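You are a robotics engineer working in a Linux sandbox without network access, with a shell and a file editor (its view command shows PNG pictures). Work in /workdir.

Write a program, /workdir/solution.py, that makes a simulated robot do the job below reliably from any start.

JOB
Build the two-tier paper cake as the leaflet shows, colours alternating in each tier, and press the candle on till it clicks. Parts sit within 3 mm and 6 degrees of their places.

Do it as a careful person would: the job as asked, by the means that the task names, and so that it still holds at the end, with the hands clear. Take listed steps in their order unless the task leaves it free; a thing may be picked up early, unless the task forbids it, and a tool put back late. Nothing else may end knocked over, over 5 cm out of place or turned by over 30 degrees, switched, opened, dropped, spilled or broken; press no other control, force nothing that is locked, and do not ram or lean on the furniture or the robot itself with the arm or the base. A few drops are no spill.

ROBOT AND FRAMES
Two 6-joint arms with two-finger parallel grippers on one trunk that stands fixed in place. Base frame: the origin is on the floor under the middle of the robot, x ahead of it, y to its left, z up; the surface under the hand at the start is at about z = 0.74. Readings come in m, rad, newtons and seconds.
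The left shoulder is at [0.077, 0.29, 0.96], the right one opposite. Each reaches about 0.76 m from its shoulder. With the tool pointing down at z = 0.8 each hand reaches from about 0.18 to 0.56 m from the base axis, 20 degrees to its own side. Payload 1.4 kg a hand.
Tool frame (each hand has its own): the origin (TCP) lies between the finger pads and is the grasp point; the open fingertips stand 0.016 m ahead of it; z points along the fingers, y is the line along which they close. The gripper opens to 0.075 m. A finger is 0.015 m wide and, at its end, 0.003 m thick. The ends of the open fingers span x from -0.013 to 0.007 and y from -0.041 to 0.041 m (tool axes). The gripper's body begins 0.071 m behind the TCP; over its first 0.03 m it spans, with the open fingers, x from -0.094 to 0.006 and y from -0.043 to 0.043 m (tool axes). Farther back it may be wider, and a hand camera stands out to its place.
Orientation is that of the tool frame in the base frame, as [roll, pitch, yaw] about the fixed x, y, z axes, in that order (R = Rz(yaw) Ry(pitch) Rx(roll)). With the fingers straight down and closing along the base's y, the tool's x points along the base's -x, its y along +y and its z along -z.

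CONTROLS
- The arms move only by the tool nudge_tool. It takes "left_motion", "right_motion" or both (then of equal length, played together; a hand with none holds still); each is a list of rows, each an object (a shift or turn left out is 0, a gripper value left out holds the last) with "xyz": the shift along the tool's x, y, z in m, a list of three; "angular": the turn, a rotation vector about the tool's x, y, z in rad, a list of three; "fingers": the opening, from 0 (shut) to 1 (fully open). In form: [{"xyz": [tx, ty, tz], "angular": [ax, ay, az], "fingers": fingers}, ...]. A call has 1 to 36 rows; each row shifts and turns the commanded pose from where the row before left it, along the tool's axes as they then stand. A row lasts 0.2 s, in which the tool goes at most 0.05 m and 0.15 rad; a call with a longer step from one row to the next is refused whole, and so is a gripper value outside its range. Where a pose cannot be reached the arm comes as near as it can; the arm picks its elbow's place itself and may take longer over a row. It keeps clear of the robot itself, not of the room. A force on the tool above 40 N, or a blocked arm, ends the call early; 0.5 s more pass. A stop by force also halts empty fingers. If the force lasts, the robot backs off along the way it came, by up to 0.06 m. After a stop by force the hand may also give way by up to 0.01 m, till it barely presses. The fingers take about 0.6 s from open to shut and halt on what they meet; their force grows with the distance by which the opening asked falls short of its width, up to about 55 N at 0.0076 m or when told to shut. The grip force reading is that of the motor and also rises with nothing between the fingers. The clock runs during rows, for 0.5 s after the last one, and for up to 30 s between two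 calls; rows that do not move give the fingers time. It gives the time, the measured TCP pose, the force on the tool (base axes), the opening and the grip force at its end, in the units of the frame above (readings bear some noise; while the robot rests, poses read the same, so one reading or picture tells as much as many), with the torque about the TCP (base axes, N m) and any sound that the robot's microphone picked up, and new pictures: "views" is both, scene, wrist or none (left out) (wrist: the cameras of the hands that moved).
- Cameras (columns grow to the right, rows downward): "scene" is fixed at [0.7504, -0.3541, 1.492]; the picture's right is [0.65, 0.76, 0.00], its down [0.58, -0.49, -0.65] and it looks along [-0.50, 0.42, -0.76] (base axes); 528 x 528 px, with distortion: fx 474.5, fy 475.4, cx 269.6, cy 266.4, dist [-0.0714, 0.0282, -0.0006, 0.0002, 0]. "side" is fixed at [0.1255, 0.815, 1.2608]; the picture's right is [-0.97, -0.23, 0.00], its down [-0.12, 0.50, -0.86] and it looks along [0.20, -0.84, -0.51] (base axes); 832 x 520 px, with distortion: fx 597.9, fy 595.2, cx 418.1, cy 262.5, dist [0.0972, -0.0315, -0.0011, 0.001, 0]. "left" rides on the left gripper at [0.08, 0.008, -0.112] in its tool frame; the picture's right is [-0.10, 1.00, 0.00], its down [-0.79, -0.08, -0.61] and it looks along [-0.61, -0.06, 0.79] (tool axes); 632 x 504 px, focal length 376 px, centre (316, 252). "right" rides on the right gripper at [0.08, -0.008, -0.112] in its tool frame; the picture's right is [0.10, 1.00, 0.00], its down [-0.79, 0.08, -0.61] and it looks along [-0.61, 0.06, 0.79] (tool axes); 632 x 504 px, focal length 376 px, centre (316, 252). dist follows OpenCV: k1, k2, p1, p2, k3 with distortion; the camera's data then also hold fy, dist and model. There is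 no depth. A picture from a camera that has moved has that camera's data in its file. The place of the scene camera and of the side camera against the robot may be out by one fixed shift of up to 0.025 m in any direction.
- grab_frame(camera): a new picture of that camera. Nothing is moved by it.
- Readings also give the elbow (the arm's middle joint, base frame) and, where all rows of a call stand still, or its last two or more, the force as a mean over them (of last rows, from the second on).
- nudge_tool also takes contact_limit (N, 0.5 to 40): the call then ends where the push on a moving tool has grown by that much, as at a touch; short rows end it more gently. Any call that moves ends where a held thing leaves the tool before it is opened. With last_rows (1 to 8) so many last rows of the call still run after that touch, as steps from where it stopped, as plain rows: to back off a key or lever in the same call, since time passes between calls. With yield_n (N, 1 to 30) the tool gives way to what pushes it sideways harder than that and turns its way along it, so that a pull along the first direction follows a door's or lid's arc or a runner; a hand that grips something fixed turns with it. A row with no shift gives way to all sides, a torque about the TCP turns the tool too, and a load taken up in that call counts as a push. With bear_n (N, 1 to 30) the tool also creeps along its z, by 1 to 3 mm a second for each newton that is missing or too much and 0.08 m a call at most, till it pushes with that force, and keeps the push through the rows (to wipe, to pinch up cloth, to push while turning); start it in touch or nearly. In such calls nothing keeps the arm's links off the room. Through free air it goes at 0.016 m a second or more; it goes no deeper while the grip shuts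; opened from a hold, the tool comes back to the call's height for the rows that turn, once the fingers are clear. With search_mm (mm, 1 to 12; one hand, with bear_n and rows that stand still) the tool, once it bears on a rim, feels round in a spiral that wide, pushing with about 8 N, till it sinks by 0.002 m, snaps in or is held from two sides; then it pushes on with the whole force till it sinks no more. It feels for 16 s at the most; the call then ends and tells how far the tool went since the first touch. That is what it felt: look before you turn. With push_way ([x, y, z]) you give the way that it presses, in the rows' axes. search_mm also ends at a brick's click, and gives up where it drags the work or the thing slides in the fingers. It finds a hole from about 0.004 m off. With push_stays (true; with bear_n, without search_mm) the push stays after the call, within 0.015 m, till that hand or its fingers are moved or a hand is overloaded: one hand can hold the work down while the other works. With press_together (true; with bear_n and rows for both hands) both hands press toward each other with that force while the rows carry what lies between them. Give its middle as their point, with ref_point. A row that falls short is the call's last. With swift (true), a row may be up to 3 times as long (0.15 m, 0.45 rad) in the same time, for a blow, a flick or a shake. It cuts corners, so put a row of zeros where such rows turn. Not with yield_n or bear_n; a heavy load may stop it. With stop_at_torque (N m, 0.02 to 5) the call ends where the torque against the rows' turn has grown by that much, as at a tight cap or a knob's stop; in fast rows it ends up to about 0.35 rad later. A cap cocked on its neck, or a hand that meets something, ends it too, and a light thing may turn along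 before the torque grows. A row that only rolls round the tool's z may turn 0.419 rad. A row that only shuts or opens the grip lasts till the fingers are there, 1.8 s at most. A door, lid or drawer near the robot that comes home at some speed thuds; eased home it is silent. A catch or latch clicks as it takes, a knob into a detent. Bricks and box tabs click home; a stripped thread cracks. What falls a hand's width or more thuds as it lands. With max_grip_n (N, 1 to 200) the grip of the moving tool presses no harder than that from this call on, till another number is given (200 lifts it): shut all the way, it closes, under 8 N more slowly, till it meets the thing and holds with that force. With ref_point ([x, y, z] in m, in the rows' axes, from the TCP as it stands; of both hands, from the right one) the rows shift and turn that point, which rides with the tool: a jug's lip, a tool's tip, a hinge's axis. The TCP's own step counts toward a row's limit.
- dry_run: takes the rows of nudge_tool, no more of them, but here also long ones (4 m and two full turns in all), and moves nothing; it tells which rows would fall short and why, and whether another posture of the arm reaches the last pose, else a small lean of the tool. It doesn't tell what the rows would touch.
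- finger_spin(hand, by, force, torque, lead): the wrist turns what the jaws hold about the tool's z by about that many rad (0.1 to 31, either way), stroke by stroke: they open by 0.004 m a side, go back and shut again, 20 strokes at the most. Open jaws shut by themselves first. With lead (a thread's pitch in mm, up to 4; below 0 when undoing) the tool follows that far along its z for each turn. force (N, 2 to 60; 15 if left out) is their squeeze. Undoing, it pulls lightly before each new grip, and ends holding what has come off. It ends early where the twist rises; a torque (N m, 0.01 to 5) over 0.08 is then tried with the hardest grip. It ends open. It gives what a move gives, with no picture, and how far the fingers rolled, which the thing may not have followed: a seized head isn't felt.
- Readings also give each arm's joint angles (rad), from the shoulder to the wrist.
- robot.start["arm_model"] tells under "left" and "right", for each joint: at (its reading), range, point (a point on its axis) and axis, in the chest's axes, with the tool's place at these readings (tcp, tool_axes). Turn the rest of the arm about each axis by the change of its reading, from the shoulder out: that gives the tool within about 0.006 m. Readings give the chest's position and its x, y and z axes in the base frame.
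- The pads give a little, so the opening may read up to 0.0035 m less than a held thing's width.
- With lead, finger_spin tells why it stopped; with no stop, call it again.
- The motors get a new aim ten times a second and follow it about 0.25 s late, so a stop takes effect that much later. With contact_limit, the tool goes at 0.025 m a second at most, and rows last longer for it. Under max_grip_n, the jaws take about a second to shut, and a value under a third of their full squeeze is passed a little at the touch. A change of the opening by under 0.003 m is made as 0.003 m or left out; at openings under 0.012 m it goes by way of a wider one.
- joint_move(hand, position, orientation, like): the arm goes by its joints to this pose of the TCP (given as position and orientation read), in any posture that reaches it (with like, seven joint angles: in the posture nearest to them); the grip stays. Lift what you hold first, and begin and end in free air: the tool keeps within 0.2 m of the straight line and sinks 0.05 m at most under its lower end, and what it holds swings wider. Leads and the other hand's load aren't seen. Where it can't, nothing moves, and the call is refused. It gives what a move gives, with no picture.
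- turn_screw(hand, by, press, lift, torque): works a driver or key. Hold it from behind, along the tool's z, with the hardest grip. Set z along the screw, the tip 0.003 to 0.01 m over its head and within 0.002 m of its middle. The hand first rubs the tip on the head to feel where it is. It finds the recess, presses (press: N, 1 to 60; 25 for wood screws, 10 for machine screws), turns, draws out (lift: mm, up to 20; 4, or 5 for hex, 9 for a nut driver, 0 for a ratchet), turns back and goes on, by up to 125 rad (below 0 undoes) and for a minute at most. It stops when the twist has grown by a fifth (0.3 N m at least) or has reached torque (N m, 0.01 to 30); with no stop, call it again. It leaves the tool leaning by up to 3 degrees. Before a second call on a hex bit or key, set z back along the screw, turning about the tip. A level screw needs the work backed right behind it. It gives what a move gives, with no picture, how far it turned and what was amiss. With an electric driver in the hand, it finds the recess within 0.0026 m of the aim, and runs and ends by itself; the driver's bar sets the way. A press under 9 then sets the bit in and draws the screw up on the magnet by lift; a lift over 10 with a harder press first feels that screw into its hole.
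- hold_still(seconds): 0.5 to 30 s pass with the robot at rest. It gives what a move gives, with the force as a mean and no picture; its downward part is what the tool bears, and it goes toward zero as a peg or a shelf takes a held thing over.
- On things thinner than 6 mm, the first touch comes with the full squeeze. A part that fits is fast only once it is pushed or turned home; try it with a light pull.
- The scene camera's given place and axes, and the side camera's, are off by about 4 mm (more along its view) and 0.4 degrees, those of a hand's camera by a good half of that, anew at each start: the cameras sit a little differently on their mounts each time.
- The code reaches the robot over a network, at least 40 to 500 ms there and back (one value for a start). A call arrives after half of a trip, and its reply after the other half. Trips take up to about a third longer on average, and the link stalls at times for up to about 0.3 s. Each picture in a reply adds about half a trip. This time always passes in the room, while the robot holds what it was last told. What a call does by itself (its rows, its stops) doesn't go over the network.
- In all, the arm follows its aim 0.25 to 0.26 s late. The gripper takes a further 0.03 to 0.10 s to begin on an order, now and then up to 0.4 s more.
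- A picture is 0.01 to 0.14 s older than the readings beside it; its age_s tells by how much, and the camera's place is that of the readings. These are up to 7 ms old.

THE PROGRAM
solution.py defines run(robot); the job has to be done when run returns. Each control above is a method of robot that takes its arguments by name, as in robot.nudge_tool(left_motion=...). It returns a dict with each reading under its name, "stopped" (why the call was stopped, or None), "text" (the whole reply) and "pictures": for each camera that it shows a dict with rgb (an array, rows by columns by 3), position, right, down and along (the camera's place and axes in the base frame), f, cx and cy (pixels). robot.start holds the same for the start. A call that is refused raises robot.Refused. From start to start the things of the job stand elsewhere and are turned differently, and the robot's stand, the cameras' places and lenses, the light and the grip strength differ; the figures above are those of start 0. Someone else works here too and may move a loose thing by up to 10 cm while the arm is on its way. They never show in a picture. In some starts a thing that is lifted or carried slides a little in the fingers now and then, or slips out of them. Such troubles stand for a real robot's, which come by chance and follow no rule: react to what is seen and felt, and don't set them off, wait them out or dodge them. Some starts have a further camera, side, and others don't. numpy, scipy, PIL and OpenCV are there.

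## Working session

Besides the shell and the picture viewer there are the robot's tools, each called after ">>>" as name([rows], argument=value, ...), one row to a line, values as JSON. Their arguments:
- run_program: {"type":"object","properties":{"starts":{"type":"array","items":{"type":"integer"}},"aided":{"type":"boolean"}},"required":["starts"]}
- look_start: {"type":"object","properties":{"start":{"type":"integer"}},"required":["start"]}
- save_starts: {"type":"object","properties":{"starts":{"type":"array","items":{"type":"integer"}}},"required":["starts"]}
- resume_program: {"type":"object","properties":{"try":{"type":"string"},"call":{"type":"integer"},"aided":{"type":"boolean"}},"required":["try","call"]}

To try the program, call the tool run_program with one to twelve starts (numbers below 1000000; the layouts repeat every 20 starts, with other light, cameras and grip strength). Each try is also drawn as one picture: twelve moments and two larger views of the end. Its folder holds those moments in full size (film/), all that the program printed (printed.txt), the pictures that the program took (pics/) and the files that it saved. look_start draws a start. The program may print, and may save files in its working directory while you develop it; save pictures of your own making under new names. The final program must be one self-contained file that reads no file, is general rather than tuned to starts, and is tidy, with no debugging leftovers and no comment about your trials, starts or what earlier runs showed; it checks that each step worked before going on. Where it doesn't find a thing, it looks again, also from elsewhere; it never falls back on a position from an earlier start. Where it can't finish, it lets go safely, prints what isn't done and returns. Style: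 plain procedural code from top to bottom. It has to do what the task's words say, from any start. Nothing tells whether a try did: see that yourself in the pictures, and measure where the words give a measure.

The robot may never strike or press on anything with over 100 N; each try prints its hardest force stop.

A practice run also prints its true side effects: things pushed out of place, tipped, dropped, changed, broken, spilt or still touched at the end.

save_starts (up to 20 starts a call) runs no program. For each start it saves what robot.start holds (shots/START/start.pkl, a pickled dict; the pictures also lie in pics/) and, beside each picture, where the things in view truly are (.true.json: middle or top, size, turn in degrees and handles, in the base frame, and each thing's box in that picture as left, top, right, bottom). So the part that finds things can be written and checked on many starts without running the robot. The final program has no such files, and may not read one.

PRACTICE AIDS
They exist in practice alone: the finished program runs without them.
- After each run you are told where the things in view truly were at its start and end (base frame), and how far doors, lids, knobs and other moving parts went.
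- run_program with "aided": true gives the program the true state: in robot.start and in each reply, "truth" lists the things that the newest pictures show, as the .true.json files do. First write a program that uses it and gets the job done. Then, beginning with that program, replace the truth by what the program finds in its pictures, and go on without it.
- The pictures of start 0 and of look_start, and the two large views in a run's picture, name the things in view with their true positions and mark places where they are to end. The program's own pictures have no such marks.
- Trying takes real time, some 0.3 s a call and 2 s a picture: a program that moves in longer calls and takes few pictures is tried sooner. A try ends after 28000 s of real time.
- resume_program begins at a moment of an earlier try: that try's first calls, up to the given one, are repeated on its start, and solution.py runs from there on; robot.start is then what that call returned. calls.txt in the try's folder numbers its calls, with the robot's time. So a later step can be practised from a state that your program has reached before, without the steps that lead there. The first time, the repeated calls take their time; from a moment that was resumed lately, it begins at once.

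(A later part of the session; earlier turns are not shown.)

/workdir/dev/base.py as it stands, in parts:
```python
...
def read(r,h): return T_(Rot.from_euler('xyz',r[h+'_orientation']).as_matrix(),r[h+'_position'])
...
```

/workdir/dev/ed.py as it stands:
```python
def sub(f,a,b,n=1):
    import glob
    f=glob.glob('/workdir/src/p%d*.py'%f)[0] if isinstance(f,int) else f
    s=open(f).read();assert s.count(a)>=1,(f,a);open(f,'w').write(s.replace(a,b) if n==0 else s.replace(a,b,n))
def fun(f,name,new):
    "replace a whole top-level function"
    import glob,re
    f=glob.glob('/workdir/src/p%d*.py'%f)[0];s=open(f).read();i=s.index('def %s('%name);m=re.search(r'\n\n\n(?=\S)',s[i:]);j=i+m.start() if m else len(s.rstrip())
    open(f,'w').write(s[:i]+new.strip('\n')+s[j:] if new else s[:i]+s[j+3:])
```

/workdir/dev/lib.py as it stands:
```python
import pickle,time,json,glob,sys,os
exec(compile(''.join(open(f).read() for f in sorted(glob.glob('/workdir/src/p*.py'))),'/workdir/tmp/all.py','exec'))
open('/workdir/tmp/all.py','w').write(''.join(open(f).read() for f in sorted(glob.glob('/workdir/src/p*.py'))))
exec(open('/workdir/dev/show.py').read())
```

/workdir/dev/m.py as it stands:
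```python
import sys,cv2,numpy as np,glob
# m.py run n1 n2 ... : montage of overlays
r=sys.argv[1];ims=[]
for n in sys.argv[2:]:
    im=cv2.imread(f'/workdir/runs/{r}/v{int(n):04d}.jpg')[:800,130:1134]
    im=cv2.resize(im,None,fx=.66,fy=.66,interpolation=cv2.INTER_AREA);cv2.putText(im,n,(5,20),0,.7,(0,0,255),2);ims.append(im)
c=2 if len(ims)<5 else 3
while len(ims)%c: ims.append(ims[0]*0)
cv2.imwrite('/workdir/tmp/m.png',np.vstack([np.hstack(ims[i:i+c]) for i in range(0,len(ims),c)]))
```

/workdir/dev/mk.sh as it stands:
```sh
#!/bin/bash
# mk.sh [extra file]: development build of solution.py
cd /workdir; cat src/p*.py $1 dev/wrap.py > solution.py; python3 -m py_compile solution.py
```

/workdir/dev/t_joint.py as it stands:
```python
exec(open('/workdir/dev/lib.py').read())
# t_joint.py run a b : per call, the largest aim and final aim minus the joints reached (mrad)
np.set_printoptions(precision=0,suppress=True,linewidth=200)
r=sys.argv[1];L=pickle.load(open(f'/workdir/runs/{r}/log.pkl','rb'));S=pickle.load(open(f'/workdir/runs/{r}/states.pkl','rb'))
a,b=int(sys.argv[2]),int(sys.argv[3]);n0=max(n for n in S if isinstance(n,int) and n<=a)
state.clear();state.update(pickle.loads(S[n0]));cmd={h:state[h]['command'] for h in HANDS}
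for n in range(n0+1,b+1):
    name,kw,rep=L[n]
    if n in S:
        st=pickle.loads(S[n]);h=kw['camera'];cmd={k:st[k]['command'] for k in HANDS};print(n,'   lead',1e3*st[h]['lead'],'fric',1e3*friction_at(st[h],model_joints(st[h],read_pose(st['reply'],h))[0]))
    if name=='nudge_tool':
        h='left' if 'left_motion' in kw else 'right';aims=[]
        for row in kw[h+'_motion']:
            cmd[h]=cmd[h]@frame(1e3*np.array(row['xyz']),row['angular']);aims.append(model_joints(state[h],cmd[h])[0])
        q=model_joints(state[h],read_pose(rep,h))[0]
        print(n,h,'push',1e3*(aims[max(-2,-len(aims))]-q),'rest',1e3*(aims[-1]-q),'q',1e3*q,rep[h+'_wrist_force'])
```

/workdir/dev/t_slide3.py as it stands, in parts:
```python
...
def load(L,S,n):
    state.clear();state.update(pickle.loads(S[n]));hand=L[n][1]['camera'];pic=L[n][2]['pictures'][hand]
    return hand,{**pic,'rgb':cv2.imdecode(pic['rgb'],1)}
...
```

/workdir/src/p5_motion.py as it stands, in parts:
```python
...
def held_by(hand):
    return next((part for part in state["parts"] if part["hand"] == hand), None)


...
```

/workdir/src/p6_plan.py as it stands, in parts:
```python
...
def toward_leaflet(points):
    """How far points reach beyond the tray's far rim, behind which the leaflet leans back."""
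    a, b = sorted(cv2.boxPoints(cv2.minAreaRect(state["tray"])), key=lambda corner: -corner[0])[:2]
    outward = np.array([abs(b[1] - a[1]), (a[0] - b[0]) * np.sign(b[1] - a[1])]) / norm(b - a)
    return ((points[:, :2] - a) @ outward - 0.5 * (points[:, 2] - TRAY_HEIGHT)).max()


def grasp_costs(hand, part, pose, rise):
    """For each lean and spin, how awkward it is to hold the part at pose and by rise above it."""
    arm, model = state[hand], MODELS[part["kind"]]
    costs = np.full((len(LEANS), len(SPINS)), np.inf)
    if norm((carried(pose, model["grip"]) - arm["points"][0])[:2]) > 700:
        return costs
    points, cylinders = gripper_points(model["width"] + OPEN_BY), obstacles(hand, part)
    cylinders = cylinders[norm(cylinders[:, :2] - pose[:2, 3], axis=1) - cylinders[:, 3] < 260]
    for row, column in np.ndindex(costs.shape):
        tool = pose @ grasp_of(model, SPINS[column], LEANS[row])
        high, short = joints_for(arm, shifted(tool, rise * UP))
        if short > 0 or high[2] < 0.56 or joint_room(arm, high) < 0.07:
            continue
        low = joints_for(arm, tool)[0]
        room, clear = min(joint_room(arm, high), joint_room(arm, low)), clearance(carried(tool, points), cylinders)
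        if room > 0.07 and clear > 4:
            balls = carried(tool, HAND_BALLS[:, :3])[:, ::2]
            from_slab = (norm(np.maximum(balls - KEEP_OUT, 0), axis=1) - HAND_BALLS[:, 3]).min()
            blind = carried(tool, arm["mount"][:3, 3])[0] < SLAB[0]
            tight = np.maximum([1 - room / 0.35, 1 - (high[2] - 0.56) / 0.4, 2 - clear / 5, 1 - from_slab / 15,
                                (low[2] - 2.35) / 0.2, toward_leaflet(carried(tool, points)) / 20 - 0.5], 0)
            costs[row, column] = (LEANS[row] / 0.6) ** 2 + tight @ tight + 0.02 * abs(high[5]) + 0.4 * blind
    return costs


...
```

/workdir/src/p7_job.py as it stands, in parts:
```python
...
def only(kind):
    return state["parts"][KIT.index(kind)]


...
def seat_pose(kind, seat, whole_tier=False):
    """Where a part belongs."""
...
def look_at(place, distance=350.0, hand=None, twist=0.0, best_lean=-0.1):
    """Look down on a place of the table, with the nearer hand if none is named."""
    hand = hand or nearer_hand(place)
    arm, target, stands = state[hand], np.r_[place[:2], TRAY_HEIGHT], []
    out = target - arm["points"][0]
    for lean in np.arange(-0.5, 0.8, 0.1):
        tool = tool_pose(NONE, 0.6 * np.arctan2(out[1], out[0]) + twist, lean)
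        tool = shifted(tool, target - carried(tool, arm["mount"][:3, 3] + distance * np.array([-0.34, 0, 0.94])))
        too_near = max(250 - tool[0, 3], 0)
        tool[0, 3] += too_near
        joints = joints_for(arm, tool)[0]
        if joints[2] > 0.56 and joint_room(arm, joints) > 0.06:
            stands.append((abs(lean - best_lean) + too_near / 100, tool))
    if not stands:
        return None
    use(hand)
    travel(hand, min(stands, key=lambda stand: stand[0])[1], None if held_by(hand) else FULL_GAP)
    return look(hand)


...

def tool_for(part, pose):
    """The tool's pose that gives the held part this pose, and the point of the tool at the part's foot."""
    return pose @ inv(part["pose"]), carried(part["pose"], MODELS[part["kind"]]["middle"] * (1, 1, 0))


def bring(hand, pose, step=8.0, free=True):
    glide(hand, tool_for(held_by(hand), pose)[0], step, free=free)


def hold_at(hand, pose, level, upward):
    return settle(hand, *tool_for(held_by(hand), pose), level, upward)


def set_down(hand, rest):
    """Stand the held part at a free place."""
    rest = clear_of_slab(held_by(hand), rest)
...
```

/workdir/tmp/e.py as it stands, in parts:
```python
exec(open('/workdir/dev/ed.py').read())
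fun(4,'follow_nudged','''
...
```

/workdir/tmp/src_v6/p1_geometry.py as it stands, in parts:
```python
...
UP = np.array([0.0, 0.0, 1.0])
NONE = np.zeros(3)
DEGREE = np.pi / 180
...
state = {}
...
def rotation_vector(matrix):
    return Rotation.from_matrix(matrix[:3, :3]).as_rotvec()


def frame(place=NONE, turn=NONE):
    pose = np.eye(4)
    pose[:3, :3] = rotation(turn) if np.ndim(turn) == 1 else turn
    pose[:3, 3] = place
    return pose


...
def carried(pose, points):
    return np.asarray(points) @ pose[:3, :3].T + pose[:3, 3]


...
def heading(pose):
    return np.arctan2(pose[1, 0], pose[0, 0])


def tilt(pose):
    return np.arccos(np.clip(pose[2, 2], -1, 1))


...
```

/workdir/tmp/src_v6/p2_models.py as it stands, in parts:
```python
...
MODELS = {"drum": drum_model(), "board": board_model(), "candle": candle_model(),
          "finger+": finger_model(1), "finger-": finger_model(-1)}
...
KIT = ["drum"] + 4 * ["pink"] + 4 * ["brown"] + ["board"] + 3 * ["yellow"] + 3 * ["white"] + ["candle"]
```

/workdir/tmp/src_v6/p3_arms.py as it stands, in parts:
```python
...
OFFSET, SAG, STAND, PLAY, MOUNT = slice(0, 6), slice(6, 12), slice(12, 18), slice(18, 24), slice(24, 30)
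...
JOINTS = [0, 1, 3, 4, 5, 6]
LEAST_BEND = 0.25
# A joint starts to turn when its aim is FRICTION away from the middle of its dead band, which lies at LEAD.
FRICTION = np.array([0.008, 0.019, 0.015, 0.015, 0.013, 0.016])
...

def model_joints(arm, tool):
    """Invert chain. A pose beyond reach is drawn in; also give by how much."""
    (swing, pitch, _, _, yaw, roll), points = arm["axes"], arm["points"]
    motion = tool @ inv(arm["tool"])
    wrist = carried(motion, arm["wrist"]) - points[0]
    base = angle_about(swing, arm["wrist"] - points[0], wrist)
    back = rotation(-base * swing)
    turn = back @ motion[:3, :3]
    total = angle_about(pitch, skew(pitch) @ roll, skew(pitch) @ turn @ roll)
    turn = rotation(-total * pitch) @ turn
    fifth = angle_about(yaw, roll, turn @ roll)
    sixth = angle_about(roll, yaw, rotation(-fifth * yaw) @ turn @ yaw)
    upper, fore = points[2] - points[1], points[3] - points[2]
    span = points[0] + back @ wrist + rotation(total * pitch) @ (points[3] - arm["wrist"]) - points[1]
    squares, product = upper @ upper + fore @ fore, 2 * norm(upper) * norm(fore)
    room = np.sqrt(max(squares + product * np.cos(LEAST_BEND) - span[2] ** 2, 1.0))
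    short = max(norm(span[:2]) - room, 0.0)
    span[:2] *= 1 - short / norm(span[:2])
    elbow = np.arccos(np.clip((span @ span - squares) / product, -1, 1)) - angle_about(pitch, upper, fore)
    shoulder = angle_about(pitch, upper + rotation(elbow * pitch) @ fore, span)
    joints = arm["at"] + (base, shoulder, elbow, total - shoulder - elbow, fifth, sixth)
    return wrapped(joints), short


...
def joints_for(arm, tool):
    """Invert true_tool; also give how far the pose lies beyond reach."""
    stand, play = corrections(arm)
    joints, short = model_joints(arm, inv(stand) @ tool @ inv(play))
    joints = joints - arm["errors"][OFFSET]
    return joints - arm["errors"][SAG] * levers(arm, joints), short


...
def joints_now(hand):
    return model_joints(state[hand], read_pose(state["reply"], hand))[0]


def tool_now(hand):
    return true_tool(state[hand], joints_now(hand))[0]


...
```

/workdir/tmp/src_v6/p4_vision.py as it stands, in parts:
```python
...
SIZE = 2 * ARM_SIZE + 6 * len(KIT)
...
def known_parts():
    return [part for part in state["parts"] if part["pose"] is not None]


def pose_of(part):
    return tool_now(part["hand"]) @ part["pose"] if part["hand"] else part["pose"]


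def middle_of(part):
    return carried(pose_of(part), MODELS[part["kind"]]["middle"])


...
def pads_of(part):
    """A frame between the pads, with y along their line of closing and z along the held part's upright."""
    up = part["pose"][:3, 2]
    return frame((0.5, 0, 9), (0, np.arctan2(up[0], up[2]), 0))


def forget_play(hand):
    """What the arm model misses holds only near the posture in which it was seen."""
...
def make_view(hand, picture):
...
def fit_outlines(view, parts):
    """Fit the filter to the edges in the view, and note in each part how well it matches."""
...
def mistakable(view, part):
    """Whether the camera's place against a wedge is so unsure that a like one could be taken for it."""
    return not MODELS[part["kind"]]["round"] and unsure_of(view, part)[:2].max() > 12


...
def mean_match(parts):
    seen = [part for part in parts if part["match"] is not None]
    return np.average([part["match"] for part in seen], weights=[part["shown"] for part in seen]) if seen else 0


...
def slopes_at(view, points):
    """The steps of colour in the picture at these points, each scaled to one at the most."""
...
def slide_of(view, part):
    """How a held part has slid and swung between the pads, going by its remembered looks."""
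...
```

View /workdir/tmp/m.png

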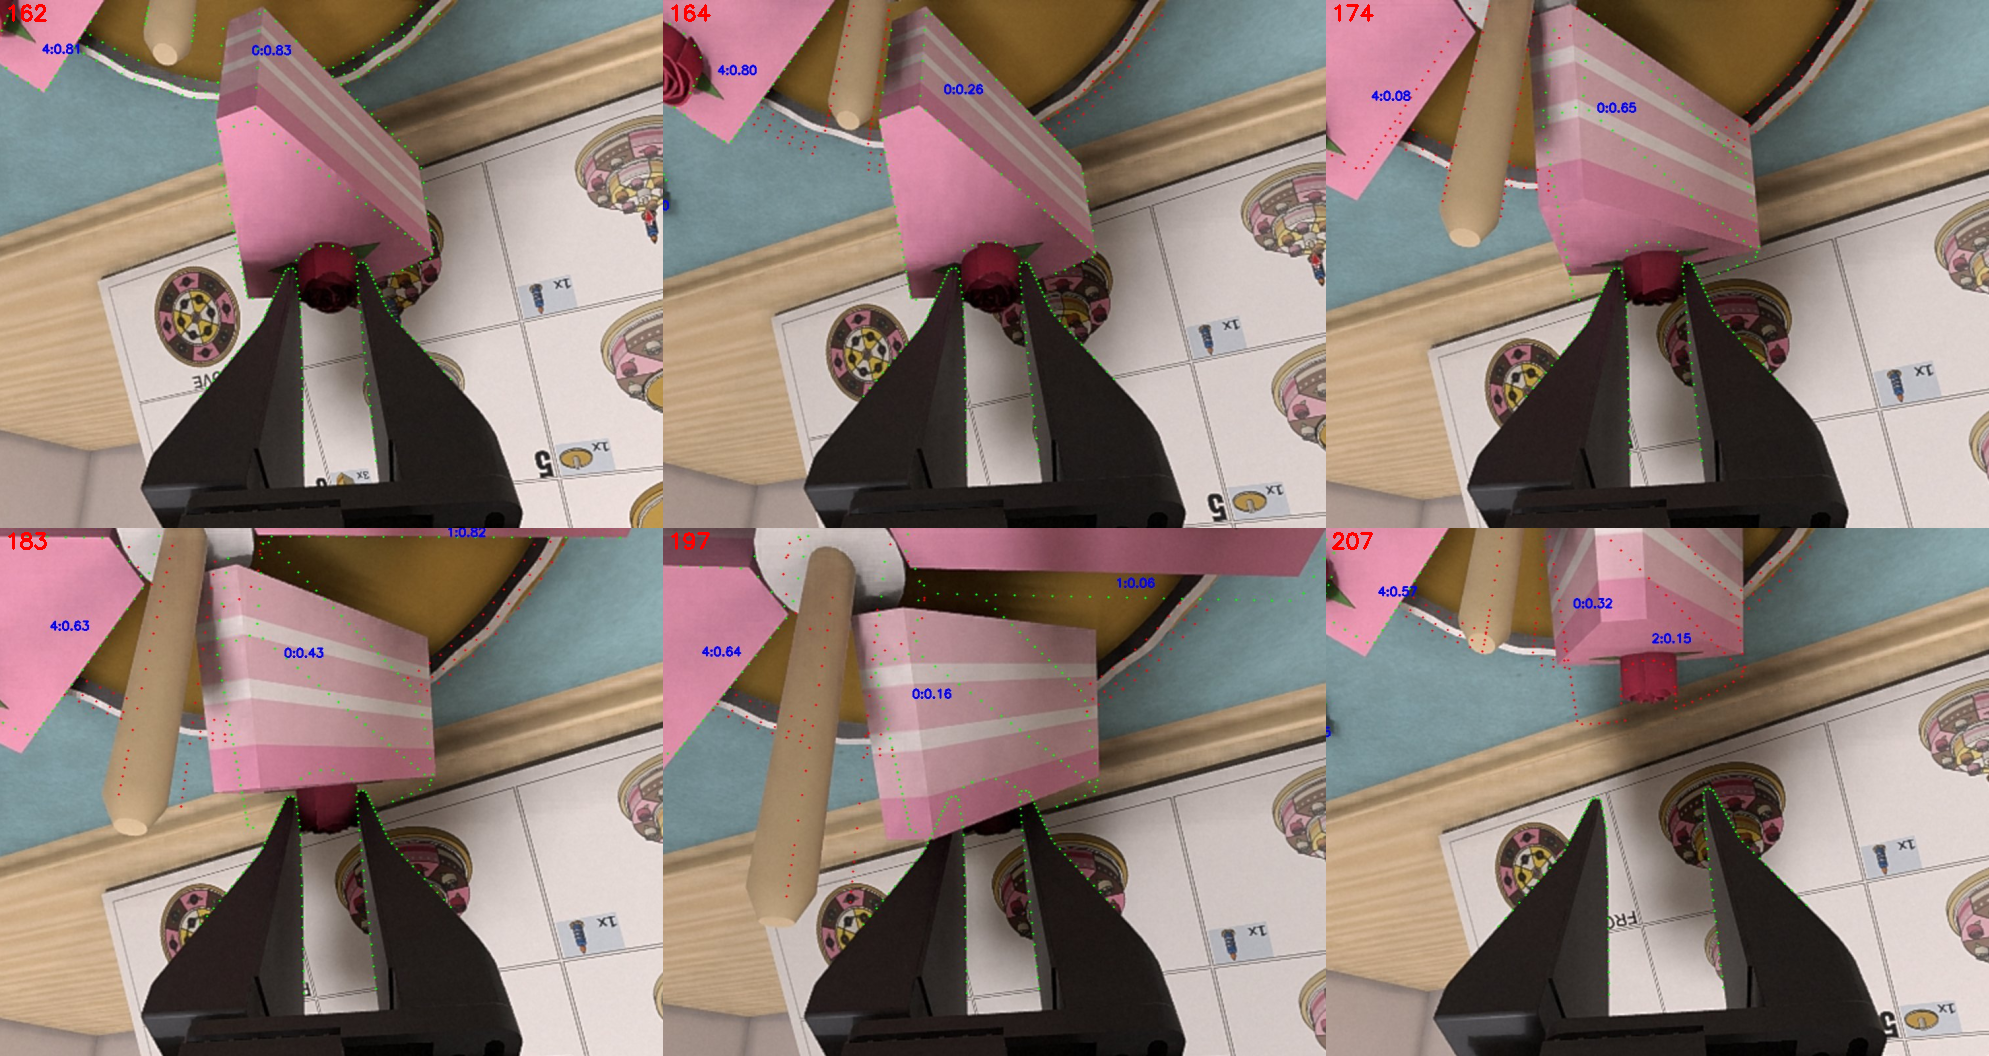

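```bash
cd /workdir && OMP_NUM_THREADS=1 python3 dev/t_joint.py 032_start222 159 173; python3 - <<'E'
import pickle
L=pickle.load(open('/workdir/runs/032_start222/log.pkl','rb'))
for n in (161,162,163,164,165,171,172,174,183): 
    r=L[n][2];print(n,L[n][0],r.get('left_position'),r.get('left_moment'),r.get('left_elbow'),[t['centre'] for t in r.get('truth',[]) if 'drum' in t['name']], [ (t['centre'],t['tilt']) for t in r.get('truth',[]) if 'pink' in t['name'] and t['centre'][0]>0.5])
E
ls runs/032_start222/film
```

```text
160 left push [ -1. -27. -33.  17.  -1.  -1.] rest [ -0.   2. -15.   6.  -1.  -0.] q [ 102.  953. 1078.  704. 1493. -174.] [-0.9, 0.7, -1.4]
161 left push [  7.  29. -34.  17.  12.  11.] rest [ -1.   2. -14.   4.  -3.  -2.] q [ 422. 1078.  628. 1023. 1621.   95.] [-4.6, 1.1, -1.9]
162    lead [ 0. -2. -7.  0. -0.  0.] fric [ 8. 29. 21. 13. 14. 13.]
163 left push [ -9.  14.   0.   3. -12.   5.] rest [ -1. -15.   0. -10.   2.   2.] q [ 420. 1176.  490. 1157. 1609.   95.] [-3.6, 1.3, -1.0]
164    lead [ 0. -2. -7.  0. -0.  0.] fric [ 8. 29. 21. 13. 14. 13.]
165 left push [  5. -17.  -7.  -5. -10. -10.] rest [ -0.   1. -17.   2.  -0.  -1.] q [ 422. 1162.  507. 1143. 1603.   76.] [-0.8, 0.1, -0.7]
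166 left push [ -1.   5.   0.  -5.  -2. -12.] rest [-1. -8.  0. -7. -2. -0.] q [ 423. 1171.  490. 1153. 1605.   75.] [-1.5, 0.2, -1.1]
167 left push [ -6. -26.  11. -14.  -9.   0.] rest [-0. -8.  0. -7.  1.  0.] q [ 422. 1170.  490. 1153. 1602.   75.] [-1.9, 1.0, -0.6]
168 left push [  0. -26.  12. -17.  10.  -1.] rest [ 0. -6.  0. -6.  0. -1.] q [ 422. 1168.  490. 1152. 1602.   76.] [0.2, 0.4, -0.4]
169 left push [  0.   1.   7. -14.  -0. -10.] rest [ 1. -2. -7. -0. -0. -1.] q [ 421. 1165.  496. 1146. 1603.   75.] [-1.0, 0.5, -0.5]
170 left push [ -1.  13.   0.  -0.  -1. -13.] rest [-1.  0.  0. -3. -1. -2.] q [ 422. 1163.  490. 1148. 1603.   76.] [1.2, -1.1, 0.4]
171 left push [ -7.  18.   9. -10.   1. -13.] rest [ -1. -10.   0. -13.   1.   1.] q [ 423. 1173.  490. 1159. 1603.   73.] [-2.8, 1.2, -0.7]
172 left push [ 0. 33. -0. -8.  2.  8.] rest [-0.  4. -0.  6. -0.  1.] q [ 423. 1213.  490. 1086. 1604.   74.] [1.8, -1.0, 0.8]
173 left push [ 10. -31.  29.   1.   5.  15.] rest [ 4. -0.  8. 13.  1.  2.] q [ 425. 1160.  627.  995. 1604.   79.] [3.7, -0.4, 1.1]
161 nudge_tool [0.5723, 0.0749, 0.8736] [0.0, -0.01, 0.01] [0.29, 0.197, 1.0851] [[0.493, 0.075, 0.804]] [([0.553, 0.072, 0.842], 4)]
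162 grab_frame None None None [[0.493, 0.075, 0.804]] [([0.553, 0.072, 0.842], 4)]
163 nudge_tool [0.5612, 0.0789, 0.8561] [0.04, -0.02, -0.03] [0.3021, 0.192, 1.0581] [[0.493, 0.075, 0.804]] [([0.542, 0.074, 0.832], 0)]
164 grab_frame None None None [[0.493, 0.075, 0.804]] [([0.542, 0.074, 0.832], 0)]
165 nudge_tool [0.5609, 0.0778, 0.8589] [0.01, 0.01, 0.03] [0.3, 0.1929, 1.0639] [[0.493, 0.075, 0.804]] [([0.537, 0.077, 0.827], 1)]
171 nudge_tool [0.5596, 0.0778, 0.8575] [-0.01, -0.02, -0.05] [0.2999, 0.1921, 1.0622] [[0.493, 0.075, 0.804]] [([0.536, 0.078, 0.826], 1)]
172 nudge_tool [0.572, 0.0723, 0.839] [0.03, 0.03, 0.01] [0.304, 0.1899, 1.0509] [[0.493, 0.075, 0.804]] [([0.541, 0.075, 0.814], 20)]
174 grab_frame None None None [[0.493, 0.075, 0.804]] [([0.542, 0.074, 0.811], 25)]
183 grab_frame None None None [[0.489, 0.075, 0.804]] [([0.537, 0.073, 0.806], 37)]
00_0s.png
01_30s.png
02_72s.png
03_100s.png
04_131s.png
05_170s.png
06_244s.png
07_312s.png
08_390s.png
09_488s.png
10_684s.png
11_791s.png
```

```bash
cd /workdir && cat > tmp/q.py <<'E'
exec(open('/workdir/dev/lib.py').read())
np.set_printoptions(precision=3,suppress=True,linewidth=200)
r='032_start222';S=pickle.load(open(f'/workdir/runs/{r}/states.pkl','rb'));L=pickle.load(open(f'/workdir/runs/{r}/log.pkl','rb'))
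for n in (159,162,164,174):
    state.clear();state.update(pickle.loads(S[n]));a=state['left'];p=held_by('left')
    g=seat_pose('pink',0)@frame((10.5,0,45.7));t=tool_for(p,g)[0]
    print(n,'tool',tool_now('left')[:3,3].round(1),'drum',only('drum')['pose'][:3,3].round(1),'goal',t[:3,3].round(1),*joints_for(a,t),'off',a['errors'][:6],'stand',a['errors'][STAND])
    print('   read',state['reply']['left_joint angles'],joints_now('left'),a['range'][2])
E
OMP_NUM_THREADS=1 python3 tmp/q.py
```

```text
159 tool [591.5 243.7 804.4] drum [491.6  77.6 745.1] goal [568.9  74.4 862.1] [0.424 1.079 0.685 0.97  1.626 0.096] 0.0 off [-0.007 -0.002 -0.002 -0.051 -0.015  0.002] stand [-13.333   4.16    2.477   0.006  -0.002  -0.004]
   read [0.101, 0.984, 0.0, 1.1, 0.654, 1.492, -0.175] [ 0.101  0.985  1.1    0.654  1.492 -0.175] [0.035 3.054]
162 tool [568.7  74.6 876.9] drum [491.6  77.6 745.1] goal [569.   74.6 862.1] [0.421 1.074 0.694 0.963 1.618 0.093] 0.0 off [-0.007 -0.002 -0.002 -0.051 -0.015  0.002] stand [-13.339   4.149   2.466   0.006  -0.002  -0.004]
   read [0.422, 1.079, 0.0, 0.628, 1.023, 1.621, 0.096] [0.422 1.078 0.628 1.023 1.621 0.095] [0.035 3.054]
164 tool [556.5  78.9 858.5] drum [491.8  77.4 745.1] goal [569.9  74.2 863.7] [0.418 1.166 0.492 1.149 1.611 0.097] 11.689485347651555 off [-0.007 -0.001 -0.002 -0.05  -0.015  0.002] stand [-13.402   4.17    2.332   0.006  -0.003  -0.004]
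   read [0.419, 1.19, 0.0, 0.461, 1.171, 1.609, 0.094] [0.42  1.176 0.49  1.157 1.609 0.095] [0.035 3.054]
174 tool [564.8  72.5 834.8] drum [491.9  77.7 745.1] goal [569.8  72.5 863.7] [0.421 1.168 0.492 1.148 1.603 0.074] 12.618406309967781 off [-0.007  0.001 -0.003 -0.05  -0.015  0.002] stand [-13.505   4.244   2.303   0.006  -0.003  -0.004]
   read [0.424, 1.159, 0.0, 0.628, 0.995, 1.606, 0.079] [0.425 1.16  0.627 0.995 1.604 0.079] [0.035 3.054]
```

```bash
cd /workdir && python3 - <<'E'
exec(open('/workdir/dev/ed.py').read())
fun(7,'tool_for','''
def tool_for(part, pose):
    """The tool's pose that gives the held part this pose, and the point of the tool at the part's foot.

    A part that has swung in the fingers may put that out of reach; it is then tipped about its foot.
    """
    arm, tool = state[part["hand"]], pose @ inv(part["pose"])
    foot = carried(part["pose"], MODELS[part["kind"]]["middle"] * (1, 1, 0))
    pivot = frame(carried(tool, foot))
    axis = np.cross(pivot[:3, 3] - arm["points"][0], UP)
    for _ in range(20):
        if joints_for(arm, tool)[0][2] < LEAST_ELBOW - 0.03:
            tool = pivot @ frame(NONE, 0.5 * DEGREE * axis / norm(axis)) @ inv(pivot) @ tool
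    return tool, foot
''')
sub(3,'LEAST_BEND = 0.25\n','LEAST_BEND, LEAST_ELBOW = 0.25, 0.56\n')
sub(6,'high[2] < 0.56 or','high[2] < LEAST_ELBOW or')
sub(6,'''            tight = np.maximum([1 - room / 0.35, 1 - (high[2] - 0.56) / 0.4, 2 - clear / 5, 1 - from_slab / 15,
                                (low[2] - 2.35) / 0.2, toward_leaflet(carried(tool, points)) / 20 - 0.5], 0)''','''            tight = np.maximum([1 - room / 0.35, 1 - (high[2] - LEAST_ELBOW) / 0.4, (low[2] - 2.35) / 0.2,
                                2 - clear / 5, 1 - from_slab / 15, toward_leaflet(carried(tool, points)) / 20 - 0.5], 0)''')
sub(7,'joints[2] > 0.56 and','joints[2] > LEAST_ELBOW and')
sub(3,'def model_joints(arm, tool):','def model_joints(arm, tool, bend=0.02):')
sub(3,'np.cos(LEAST_BEND)','np.cos(bend)')
sub(3,'model_joints(arm, inv(stand) @ tool @ inv(play))','model_joints(arm, inv(stand) @ tool @ inv(play), LEAST_BEND)')
sub(3,'A pose beyond reach is drawn in; also give by how much.','A pose beyond reach is drawn in till the elbow has this bend; also give by how much.')
E
cat > dev/t_hold.py <<'E'
exec(open('/workdir/dev/lib.py').read())
np.set_printoptions(precision=2,suppress=True,linewidth=200)
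rows=[]
for d in sum((sorted(glob.glob('/workdir/runs/%s*'%a)) for a in sys.argv[1:]),[]):
    S=pickle.load(open(d+'/states.pkl','rb'));L=pickle.load(open(d+'/log.pkl','rb'))
    for n in S:
        if not isinstance(n,int) or n==0: continue
        state.clear();state.update(pickle.loads(S[n]));h=L[n][1]['camera'];p=held_by(h)
        if not p or p.get('looks') is None: continue
        pic=dict(L[n][2]['pictures'][h]);pic['rgb']=cv2.imdecode(pic['rgb'],1);v=make_view(h,pic)
        pts,sl=p['looks'];own=(sl*sl).sum(1).mean()
        def sc(pose): return (slopes_at(v,carried(v['tool']@pose,pts)[None])[0]*sl).sum(1).mean()/own
        mv=slide_of(v,p);pads=pads_of(p);new=pads@frame(*mv.reshape(2,3))@inv(pads)@p['pose']
        m=middle_of(p);T=[t for t in L[n][2].get('truth',[]) if p['kind'] in t['name'] and norm(1e3*np.array(t['centre'])-m)<45]
        rows.append((d[-8:],n,p['kind'],sc(p['pose']),sc(new),np.degrees(mv[4]),np.degrees(tilt(pose_of(p))),max([t['tilt'] for t in T]+[-1]),m[2]))
pickle.dump(rows,open('/workdir/tmp/hold.pkl','wb'))
for k in KIT[1::3]+['board']:
    a=np.array([r[4] for r in rows if r[2]==k]);print(k,len(a),np.percentile(a,[0,1,5,50]))
for r in sorted(rows,key=lambda r:r[4])[:25]: print(*r[:3],np.array(r[3:]))
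E
OMP_NUM_THREADS=1 timeout 570 python3 dev/t_hold.py 032
```

```text
pink 206 [0.14 0.18 0.52 0.77]
pink 206 [0.14 0.18 0.52 0.77]
brown 186 [0.17 0.21 0.26 0.77]
yellow 134 [0.37 0.38 0.45 0.71]
white 140 [0.14 0.17 0.22 0.61]
candle 58 [0.62 0.64 0.66 0.81]
board 59 [0.77 0.8  0.83 0.89]
start239 629 white [  0.14   0.14   0.     0.29   0.   816.37]
start222 191 pink [  0.12   0.14   0.     1.01  34.   789.13]
start222 185 pink [  0.05   0.16   3.78   1.28  37.   826.08]
start239 627 white [  0.1    0.16  -2.75   0.15   0.   828.18]
start227 225 brown [  0.     0.17  -1.38   0.29   0.   776.09]
start233 602 white [  0.17   0.17   0.     0.11   0.   815.68]
start222 183 pink [  0.08   0.18   8.25   1.41  37.   781.88]
start222 197 pink [  0.08   0.19  21.31   0.79  44.   776.82]
start226 494 white [  0.19   0.19   0.     0.24   0.   825.45]
start227 501 white [  0.18   0.2   -1.72   0.2    0.   827.68]
start226 503 white [  0.18   0.2   -2.75   0.1    0.   815.49]
start233 334 brown [  0.17   0.21  -0.34   0.56   1.   776.7 ]
start233 297 brown [  0.21   0.21   0.     0.1    0.   776.38]
start233 599 white [  0.21   0.21   0.     0.06   0.   828.18]
start239 685 white [  0.22   0.22   0.     0.12   1.   816.36]
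start225 542 white [  0.2    0.22  -3.09   0.08   0.   815.63]
start239 398 brown [  0.22   0.22   0.     0.22   0.   777.18]
start225 325 brown [  0.22   0.22   0.     0.06   0.   775.66]
start203 443 white [  0.16   0.22   4.47   0.16   0.   815.76]
start220 246 brown [  0.21   0.23  -0.69   0.07   0.   775.72]
start226 463 white [  0.23   0.23   0.     0.1    0.   816.  ]
start227 509 white [  0.18   0.24  -4.47   0.13   1.   814.93]
start221 487 white [  0.24   0.24   0.     0.2    1.   815.67]
start203 227 brown [  0.19   0.24  -1.72   0.17   0.   775.91]
start239 318 brown [  0.24   0.24   0.     0.36   1.   776.66]
```

```bash
cd /workdir && awk '$1>=378 && $1<=412' runs/032_start221/trace.txt | cut -c1-130; echo; awk '$1>=232 && $1<=243' runs/032_start227/trace.txt | cut -c1-130; echo;  awk '$1>=219 && $1<=252' runs/032_start225/trace.txt | cut -c1-150; grep -h "TRIM" runs/032_start23[39]/trace.txt
```

```text
 378  768.4 look left 2:0.73 3:0.81 4:0.77 5:0.67 6:0.70 7:0.68 8:0.70 9:0.80 10:0.79 11:0.75 
 378  768.4 SEATED 1:1.3/0.7 2:0.7/0.2 3:0.4/0.1 4:0.9/0.1 5:0.9/0.2 6:0.5/0.4 7:1.0/0.6 8:1.4/0.3 9:0.7/0.1 10:0.2/0.7 11:1.1/0.2
 378  768.4 PLAN left yellow#12 seat 30 lean -26 spin 330 cost 1.45 cpu 0.7
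 379  776.8 travel left [ 358. -154.  846.] [-2.   1.4  0.5 -0.2  0.4  0.4] q [1.02 0.94 0.97 0.84 1.82 0.63]
 380  776.8 look left 12:0.66 13:0.71 15:0.79 16:0.79 
 381  780.8 glide z814 [-0.3  0.4 -0.9 -0.1  0.1  0.2] F [-3.2, 5.0, -1.2] gap 34.8
 382  780.8 look left 12:0.66 13:0.26 15:0.79 
 383  783.3 settle True 1 [-0.3 -1.6 -0.2 -0.3  0.2 -0.2]
 384  785.3 glide z796 [ 0.6 -0.1  1.2  0.3 -0.2  0. ] F [2.6, -3.7, 3.1] gap 34.8
 385  785.3 look left 13:0.73 15:0.72 
 385  785.3 PICK False gap 34.8 0.2
 387  791.1 glide z847 [ 0.3  0.1  0.9 -0.2 -0.1  0. ] F [-1.0, 0.1, -0.5] gap 34.8
 388  791.1 look left 12:0.67 15:0.79 16:0.79 
 388  791.1 SEATED 1:1.3/0.7 2:0.7/0.2 3:0.4/0.1 4:0.9/0.1 5:0.8/0.2 6:0.5/0.4 7:1.0/0.6 8:1.4/0.3 9:0.7/0.1 10:0.2/0.7 11:1.1/0.2
 388  791.1 PLAN left yellow#12 seat 30 lean -26 spin 330 cost 2.53 cpu 0.7
 389  794.6 travel left [ 360. -153.  846.] [-0.1  0.6  0.  -0.1 -0.1  0. ] q [1.02 0.96 0.94 0.85 1.83 0.63]
 390  794.6 look left 12:0.66 13:0.79 15:0.80 16:0.79 
 391  798.2 glide z814 [-0.  -0.9 -1.2  0.2  0.4 -0.2] F [0.5, -0.4, -0.1] gap 34.8
 392  798.2 look left 12:0.62 13:0.80 15:0.81 
 392  798.2 settle True 0 [-0.4 -1.  -1.2  0.1  0.3 -0.3]
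 393  800.8 glide z796 [-1.  -0.1  0.7 -0.1  0.1 -0.1] F [-3.4, 5.2, -0.4] gap 34.8
 394  800.8 look left 13:0.71 15:0.28 
 394  800.8 PICK False gap 34.8 0.2
 396  806.5 glide z850 [ 0.2 -0.   6.1 -0.3 -0.2 -0. ] F [-0.8, 0.7, -0.5] gap 34.8
 397  806.5 look left 12:0.69 15:0.80 16:0.77 
 397  806.5 SEATED 1:1.3/0.7 2:0.7/0.2 3:0.4/0.1 4:0.9/0.1 5:0.8/0.2 6:0.5/0.4 7:1.0/0.6 8:1.4/0.3 9:0.7/0.1 10:0.2/0.7 11:1.1/0.2
 397  806.5 PLAN left yellow#12 seat 30 lean -26 spin 270 cost 3.30 cpu 0.7
 398  812.3 travel left [ 380. -137.  846.] [-1.   2.4 -4.   0.4  0.   0.7] q [ 0.9   0.91  1.06  0.74  1.35 -0.44]
 399  812.3 look left 12:0.69 13:0.78 15:0.70 
 400  816.0 glide z814 [-0.1  0.6 -1.2  0.2 -0.2 -0. ] F [-2.8, 2.5, -1.1] gap 34.8
 401  816.0 look left 12:0.67 13:0.75 15:0.71 
 401  816.0 settle True 0 [ 0.8  1.  -1.7  0.2 -0.2  0. ]
 402  818.6 glide z797 [ 0.5 -1.4  1.7 -0.1 -0.  -0. ] F [-2.2, 2.7, -1.0] gap 34.8
 403  818.6 look left 12:0.60 13:0.76 15:0.78 
 405  822.5 settle True 2 [ 0.3 -0.2  0.1 -0.   0.1 -0. ]
 407  825.7 look left 13:0.76 held [ 19.7 -36.2  47.8] [-112.9 -112.9   26.2]
 408  828.7 glide z816 [-0.9  2.  -3.6  0.4  0.3  0.1] F [3.4, -4.0, -0.4] gap 18.7
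 408  828.7 PICK True gap 18.7 11.9
 409  835.4 travel left [474. 188. 912.] [-0.  -0.5  1.1  0.1  0.   0.1] q [ 0.2   0.44  1.55  0.83  1.22 -0.81]
 410  835.4 look left 2:0.76 3:0.75 7:0.75 8:0.61 9:0.81 10:0.76 11:0.76 13:0.80 14:0.79 15:0.69 16:0.76 held [ 18.9 -36.3  47.7] 
 411  838.7 glide z889 [ 1.1 -0.1  1.3  0.  -0.1 -0.1] F [-0.9, -0.4, 0.0] gap 18.7
 412  838.7 look left 0:0.73 2:0.76 3:0.63 7:0.77 8:0.67 9:0.80 10:0.72 11:0.75 13:0.80 14:0.77 15:0.70 16:0.75 held [ 18.9 -36.3 
 412  838.7 settle True 0 [ 1.1 -0.6  1.4  0.  -0.1 -0. ]

 233  482.3 glide z860 [ 0.4 -0.2  0.4  0.   0.   0. ] F [2.3, -0.8, -0.9] gap 31.9
 234  482.3 look left 1:0.78 3:0.83 4:0.78 5:0.66 6:0.74 7:0.76 
 234  482.3 SEATED 1:0.6/0.8 2:1.0/0.2 3:0.5/0.3 4:0.6/0.3 5:1.1/0.6 6:1.5/0.5 8:0.3/0.9 misfits []
 235  482.3 PLAN left brown#7 seat 315 lean 9 spin 270 cost 1.03 cpu 0.7
 237  488.8 travel left [310. 383. 854.] [-0.2 -0.1 -0.4 -0.2  0.2  0.1] q [-0.56  0.26  2.11  0.89  1.4   1.02]
 238  488.8 look left 7:0.77 
 239  492.1 glide z821 [-0.5 -0.3 -0.4 -0.1  0.   0.3] F [0.0, -0.2, -0.3] gap 34.9
 240  492.1 look left 7:0.80 
 240  492.1 PICK False gap 34.9 0.0
 242  497.7 glide z871 [-0.1  0.7  0.  -0.   0.   0.2] F [0.8, -0.1, 0.3] gap 34.9
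 243  497.7 look left 7:0.76 
 243  497.7 SEATED 1:0.6/0.8 2:1.1/0.2 3:0.5/0.3 4:0.6/0.3 5:1.1/0.6 6:1.5/0.5 8:0.3/0.9 misfits []
 243  497.7 PLAN left brown#7 seat 315 lean 9 spin 120 cost 1.11 cpu 0.5

 219  378.4 look left  held [-48.8 -48.7  57.6] [166.2  68.9   0.2]
 220  380.8 glide z823 [-0.6 -0.6  0.7  0.  -0.   0. ] F [-0.4, -0.7, 0.1] gap 18.8
 220  380.8 PICK True gap 18.8 10.5
 222  380.8 !! nudge_tool stopped in row 15 (left hand): the held thing left the tool; the commanded pose is now the measured one ['stopped in row 15 
 225  390.0 glide z936 [ 0.9 -0.5  0.9  0.   0.   0. ] F [2.0, 0.8, -0.2] gap 34.0
 226  390.0 look left 0:0.82 2:0.80 3:0.81 4:0.81 5:0.69 6:0.78 7:0.77 8:0.70 9:0.81 10:0.77 16:0.72 
 226  390.0 SEATED 1:0.8/0.1 2:0.4/0.3 3:0.6/0.2 4:1.0/0.3 5:0.8/0.1 8:0.9/0.5 misfits []
 228  390.0 PLAN left brown#6 seat None lean 0 spin 105 cost 2.88 cpu 10.3
 230  409.4 travel left [304. 310. 853.] [-0.9 -0.5  0.2 -0.1  0.2  0.2] q [ 0.12  0.08  2.28  0.83  1.57 -1.58]
 231  409.4 look left 0:0.75 1:0.78 3:0.74 6:0.72 8:0.71 9:0.78 16:0.74 
 232  412.3 glide z816 [ 0.6 -0.9 -0.6 -0.  -0.  -0.4] F [0.3, 0.0, -0.1] gap 34.0
 233  412.3 look left 0:0.74 1:0.76 3:0.75 6:0.61 8:0.74 9:0.75 16:0.75 
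 234  414.0 settle True 1 [ 0.8 -0.3 -0.1  0.  -0.1 -0.3]
 235  415.8 glide z798 [-1.5 -0.1  2.4  0.   0.3 -0.1] F [-2.6, 1.0, 3.8] gap 33.8
 236  415.8 look left 0:0.75 1:0.76 3:0.81 6:0.60 8:0.74 9:0.69 16:0.75 
 243  426.0 settle False 7 [ 0.6  1.5  2.2  0.4 -0.1  0.1]
 244  426.0 !! nudge_tool stopped in row 3 (left hand): the held thing left the tool; the commanded pose is now the measured one ['stopped in row 3 (l
 246  428.7 look left 0:0.72 1:0.80 3:0.81 8:0.73 9:0.70 16:0.70 held [-19.2  66.5  60.2] [-142.6  109.3   -0.5]
 247  428.7 !! nudge_tool stopped in row 7 (left hand): the held thing left the tool; the commanded pose is now the measured one ['stopped in row 7 (l
 250  436.0 glide z874 [-0.3 -0.2 -0.1 -0.  -0.   0. ] F [1.6, 0.0, -0.2] gap 34.0
 251  436.0 look left 0:0.78 1:0.79 3:0.74 4:0.72 6:0.71 8:0.78 9:0.80 16:0.73 
 251  436.0 SEATED 1:0.6/0.1 2:0.2/0.4 3:0.6/0.2 4:1.2/0.3 5:0.8/0.2 8:0.9/0.3 misfits []
 252  436.0 PLAN left brown#6 seat None lean 0 spin 300 cost 3.25 cpu 10.1
 348  720.7 TRIM 3 left [ 0.57 -2.65 -0.04] 0.01
 367  757.0 TRIM 7 left [-1.1   1.47  0.07] 0.01
 391  800.8 TRIM 2 left [0.45 1.9  0.06] 0.0
 230  407.9 TRIM 3 left [ 0.44 -2.08  0.26] 0.0
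 252  446.3 TRIM 1 left [-0.97  1.64  0.14] 0.02
 325  575.4 TRIM 5 left [1.94 0.78 2.18] 0.02
 412  724.6 TRIM 6 left [-2.27  0.45 -0.05] 0.01
 434  761.1 TRIM 5 left [-0.09 -1.67 -0.33] 0.03
```

```bash
cd /workdir && cat > tmp/q.py <<'E'
exec(open('/workdir/dev/lib.py').read())
np.set_printoptions(precision=2,suppress=True,linewidth=200)
r='032_start221';S=pickle.load(open(f'/workdir/runs/{r}/states.pkl','rb'));L=pickle.load(open(f'/workdir/runs/{r}/log.pkl','rb'))
for n in (380,382,385,388,392,394,397):
    state.clear();state.update(pickle.loads(S[n]));p=state['parts'][12]
    print(n,p['pose'][:3,3],p['doubt'],p['match'],p['shown'],heading(p['pose']),tilt(p['pose']))
E
OMP_NUM_THREADS=1 python3 tmp/q.py; python3 dev/m.py 032_start221 382 385 394 403
```

```text
380 [ 345.94 -168.85  744.96] False None 0 0.16583803437667527 0.001180065667077636
382 [ 345.84 -169.02  744.98] False 0.6559031330036628 48 0.17325396221120923 0.0011649056200575935
385 [ 347.26 -167.73  745.02] False 0.6642287023043315 48 0.18139998403593596 0.0012693054663979202
388 [ 347.23 -167.74  745.  ] True None 37 0.1811942169551013 0.001353312881912301
392 [ 349.23 -167.7   745.06] False 0.6580690215438688 48 0.16581092573205525 0.0019236060212213081
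394 [ 349.38 -167.73  745.11] False 0.6201282569665577 47 0.1664099891598557 0.002230045384702248
397 [ 349.4  -167.69  745.11] True None 39 0.16670304654505352 0.002221307809459914
```

View /workdir/tmp/m.png

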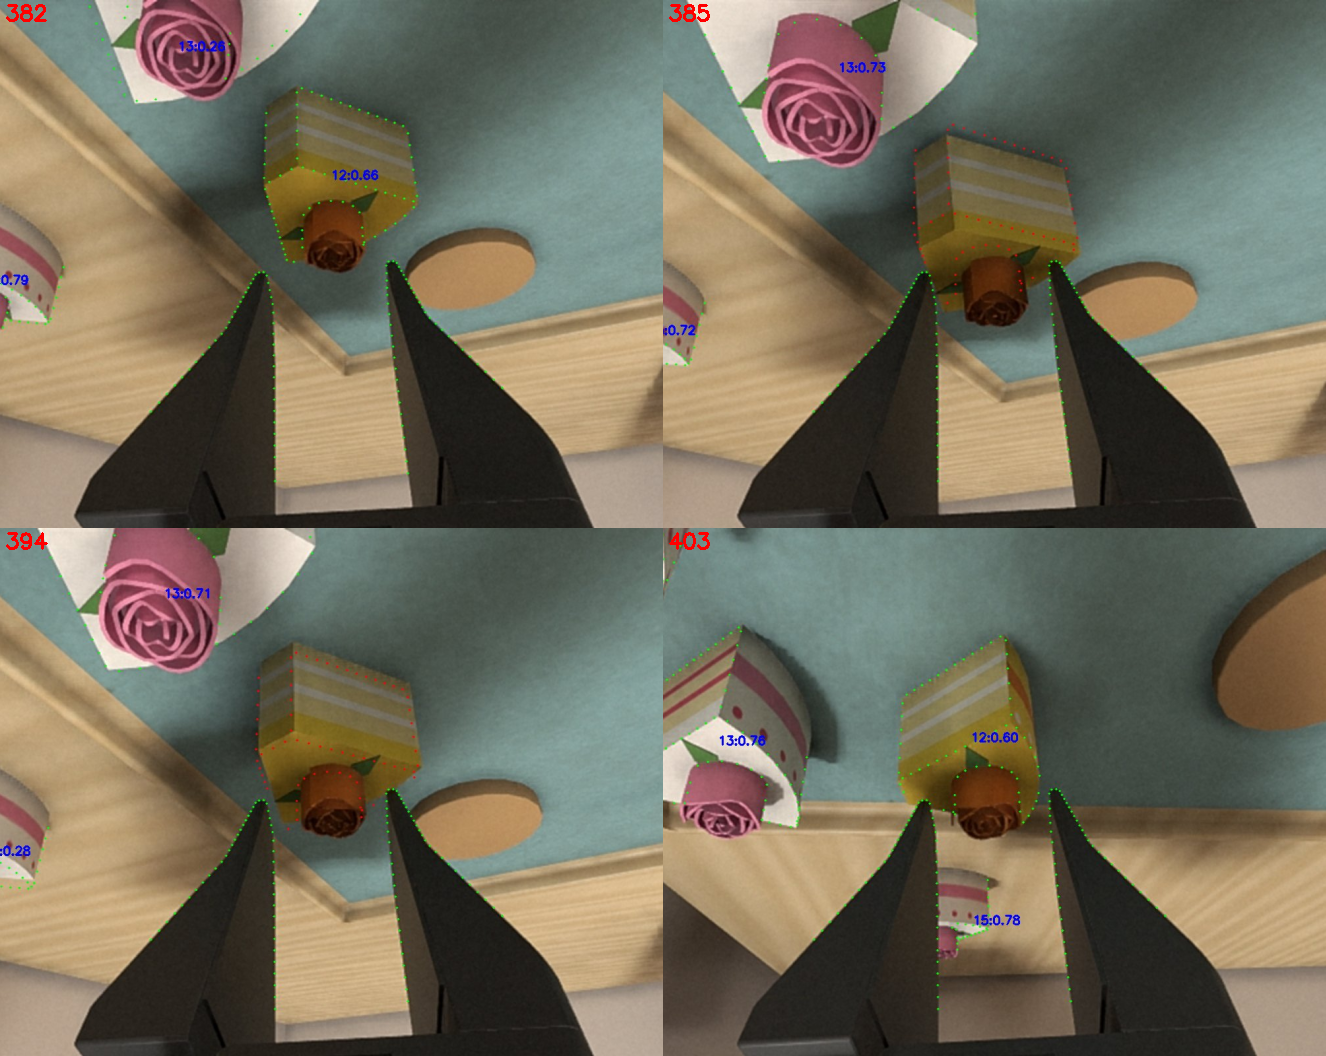

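```bash
cd /workdir && cat > dev/t_jump.py <<'E'
exec(open('/workdir/dev/lib.py').read())
import re
np.set_printoptions(precision=2,suppress=True,linewidth=200)
def load(S,L,n):
    state.clear();state.update(pickle.loads(S[n]));h=L[n][1]['camera']
    pic=dict(L[n][2]['pictures'][h]);pic['rgb']=cv2.imdecode(pic['rgb'],1);return h,pic
tot=0
for d in sum((sorted(glob.glob('/workdir/runs/%s*'%a)) for a in sys.argv[1:]),[]):
    S=pickle.load(open(d+'/states.pkl','rb'));L=pickle.load(open(d+'/log.pkl','rb'))
    for l in open(d+'/trace.txt'):
        w=l.split()
        if len(w)<4 or w[2]!='look' or int(w[0])<25: continue
        tot+=1;n=int(w[0]);ms=[float(x) for x in re.findall(r'\d+:([\d.]+)',l)]
        if ms and min(ms)>0.5: continue
        res=[]
        for extra in (0,1):
            h,pic=load(S,L,n);forget_play(h);v=make_view(h,pic)
            cols=np.arange(SIZE)[state[h]['columns']][PLAY];state['spread'][cols,cols]+=extra*np.r_[[2.5]*3,[0.012]*3]**2
            parts=[p for p in known_parts() if not p['hand'] and not p['doubt'] and not mistakable(v,p)]
            t0=v['tool'].copy();fit_outlines(v,parts);seen=[p for p in parts if p['match'] is not None]
            res.append((mean_match(parts),min([p['match'] for p in seen]+[1]),sum(p['shown'] for p in seen),*(inv(t0)@v['tool'])[:3,3],*np.degrees(rotation_vector(inv(t0)@v['tool']))))
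        if res[1][0]>res[0][0]+0.05: print(d[-8:],n,h,np.array(res[0][:3]),np.array(res[1]),joints_now(h))
print(tot)
E
OMP_NUM_THREADS=1 timeout 570 python3 dev/t_jump.py 032 031_start20
```

```text
start221 382 left [  0.25   0.16 102.  ] [  0.7    0.63 108.     0.33  -2.06  -2.25   0.6   -0.24   0.19] [1.   1.09 0.84 0.83 1.82 0.61]
start221 394 left [ 0.21  0.16 98.  ] [ 0.71  0.61 99.   -2.24 -0.74 -1.5   0.42 -0.3  -0.24] [0.99 1.11 0.86 0.78 1.82 0.6 ]
start222 164 left [  0.27   0.14 218.  ] [  0.49   0.25 220.    -5.78  -2.17  -4.36  -0.73  -0.3    0.32] [0.42 1.19 0.47 1.17 1.61 0.1 ]
start222 174 left [ 0.27  0.07 84.  ] [ 0.45  0.42 83.    0.89 -2.51  0.55 -0.63  0.57 -0.3 ] [0.42 1.16 0.63 0.99 1.6  0.08]
start222 197 left [  0.22   0.06 210.  ] [  0.41   0.15 205.    -3.08   0.19  -0.91  -0.01  -0.7    1.11] [0.43 1.03 0.98 0.73 1.63 0.11]
start233 195 left [ 0.42  0.41 93.  ] [  0.8    0.78 138.     3.84  -1.07   1.92   0.17   0.37   0.16] [0.33 0.98 0.84 0.69 1.59 0.1 ]
start233 325 left [  0.51   0.02 475.  ] [  0.6    0.13 495.    -4.02  -1.02  -1.33   0.13   0.15   0.29] [ 0.41  1.07  0.84  0.69  1.5  -0.05]
start233 435 right [ 0.65  0.47 58.  ] [ 0.7   0.6  61.    0.86  0.01  0.42  0.09 -0.15 -0.03] [ 0.67  1.04  0.69  0.65  1.49 -0.04]
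start233 443 right [ 0.61  0.45 41.  ] [ 0.72  0.72 25.   -0.52 -0.06 -0.43 -0.12 -0.19  0.29] [ 0.67  1.04  0.67  0.64  1.49 -0.04]
start239 706 right [ 0.41  0.41 16.  ] [ 0.54  0.54 17.    0.73  0.32 -1.3  -0.61 -0.56  0.  ] [0.34 0.99 1.26 0.29 1.59 0.05]
start202 389 right [ 0.5   0.45 43.  ] [ 0.56  0.55 42.   -1.73 -1.08 -0.48 -0.26 -0.02  0.07] [ 0.71  0.86  0.93  0.76  1.56 -0.03]
start209 533 right [ 0.48  0.47 49.  ] [ 0.59  0.5  48.   -1.35  1.05 -2.75 -0.05 -0.14 -0.52] [ 0.38  0.91  1.06  1.24  1.74 -1.17]
3616
```

```bash
cd /workdir && bash dev/mk.sh
```

```text
(no output)
```

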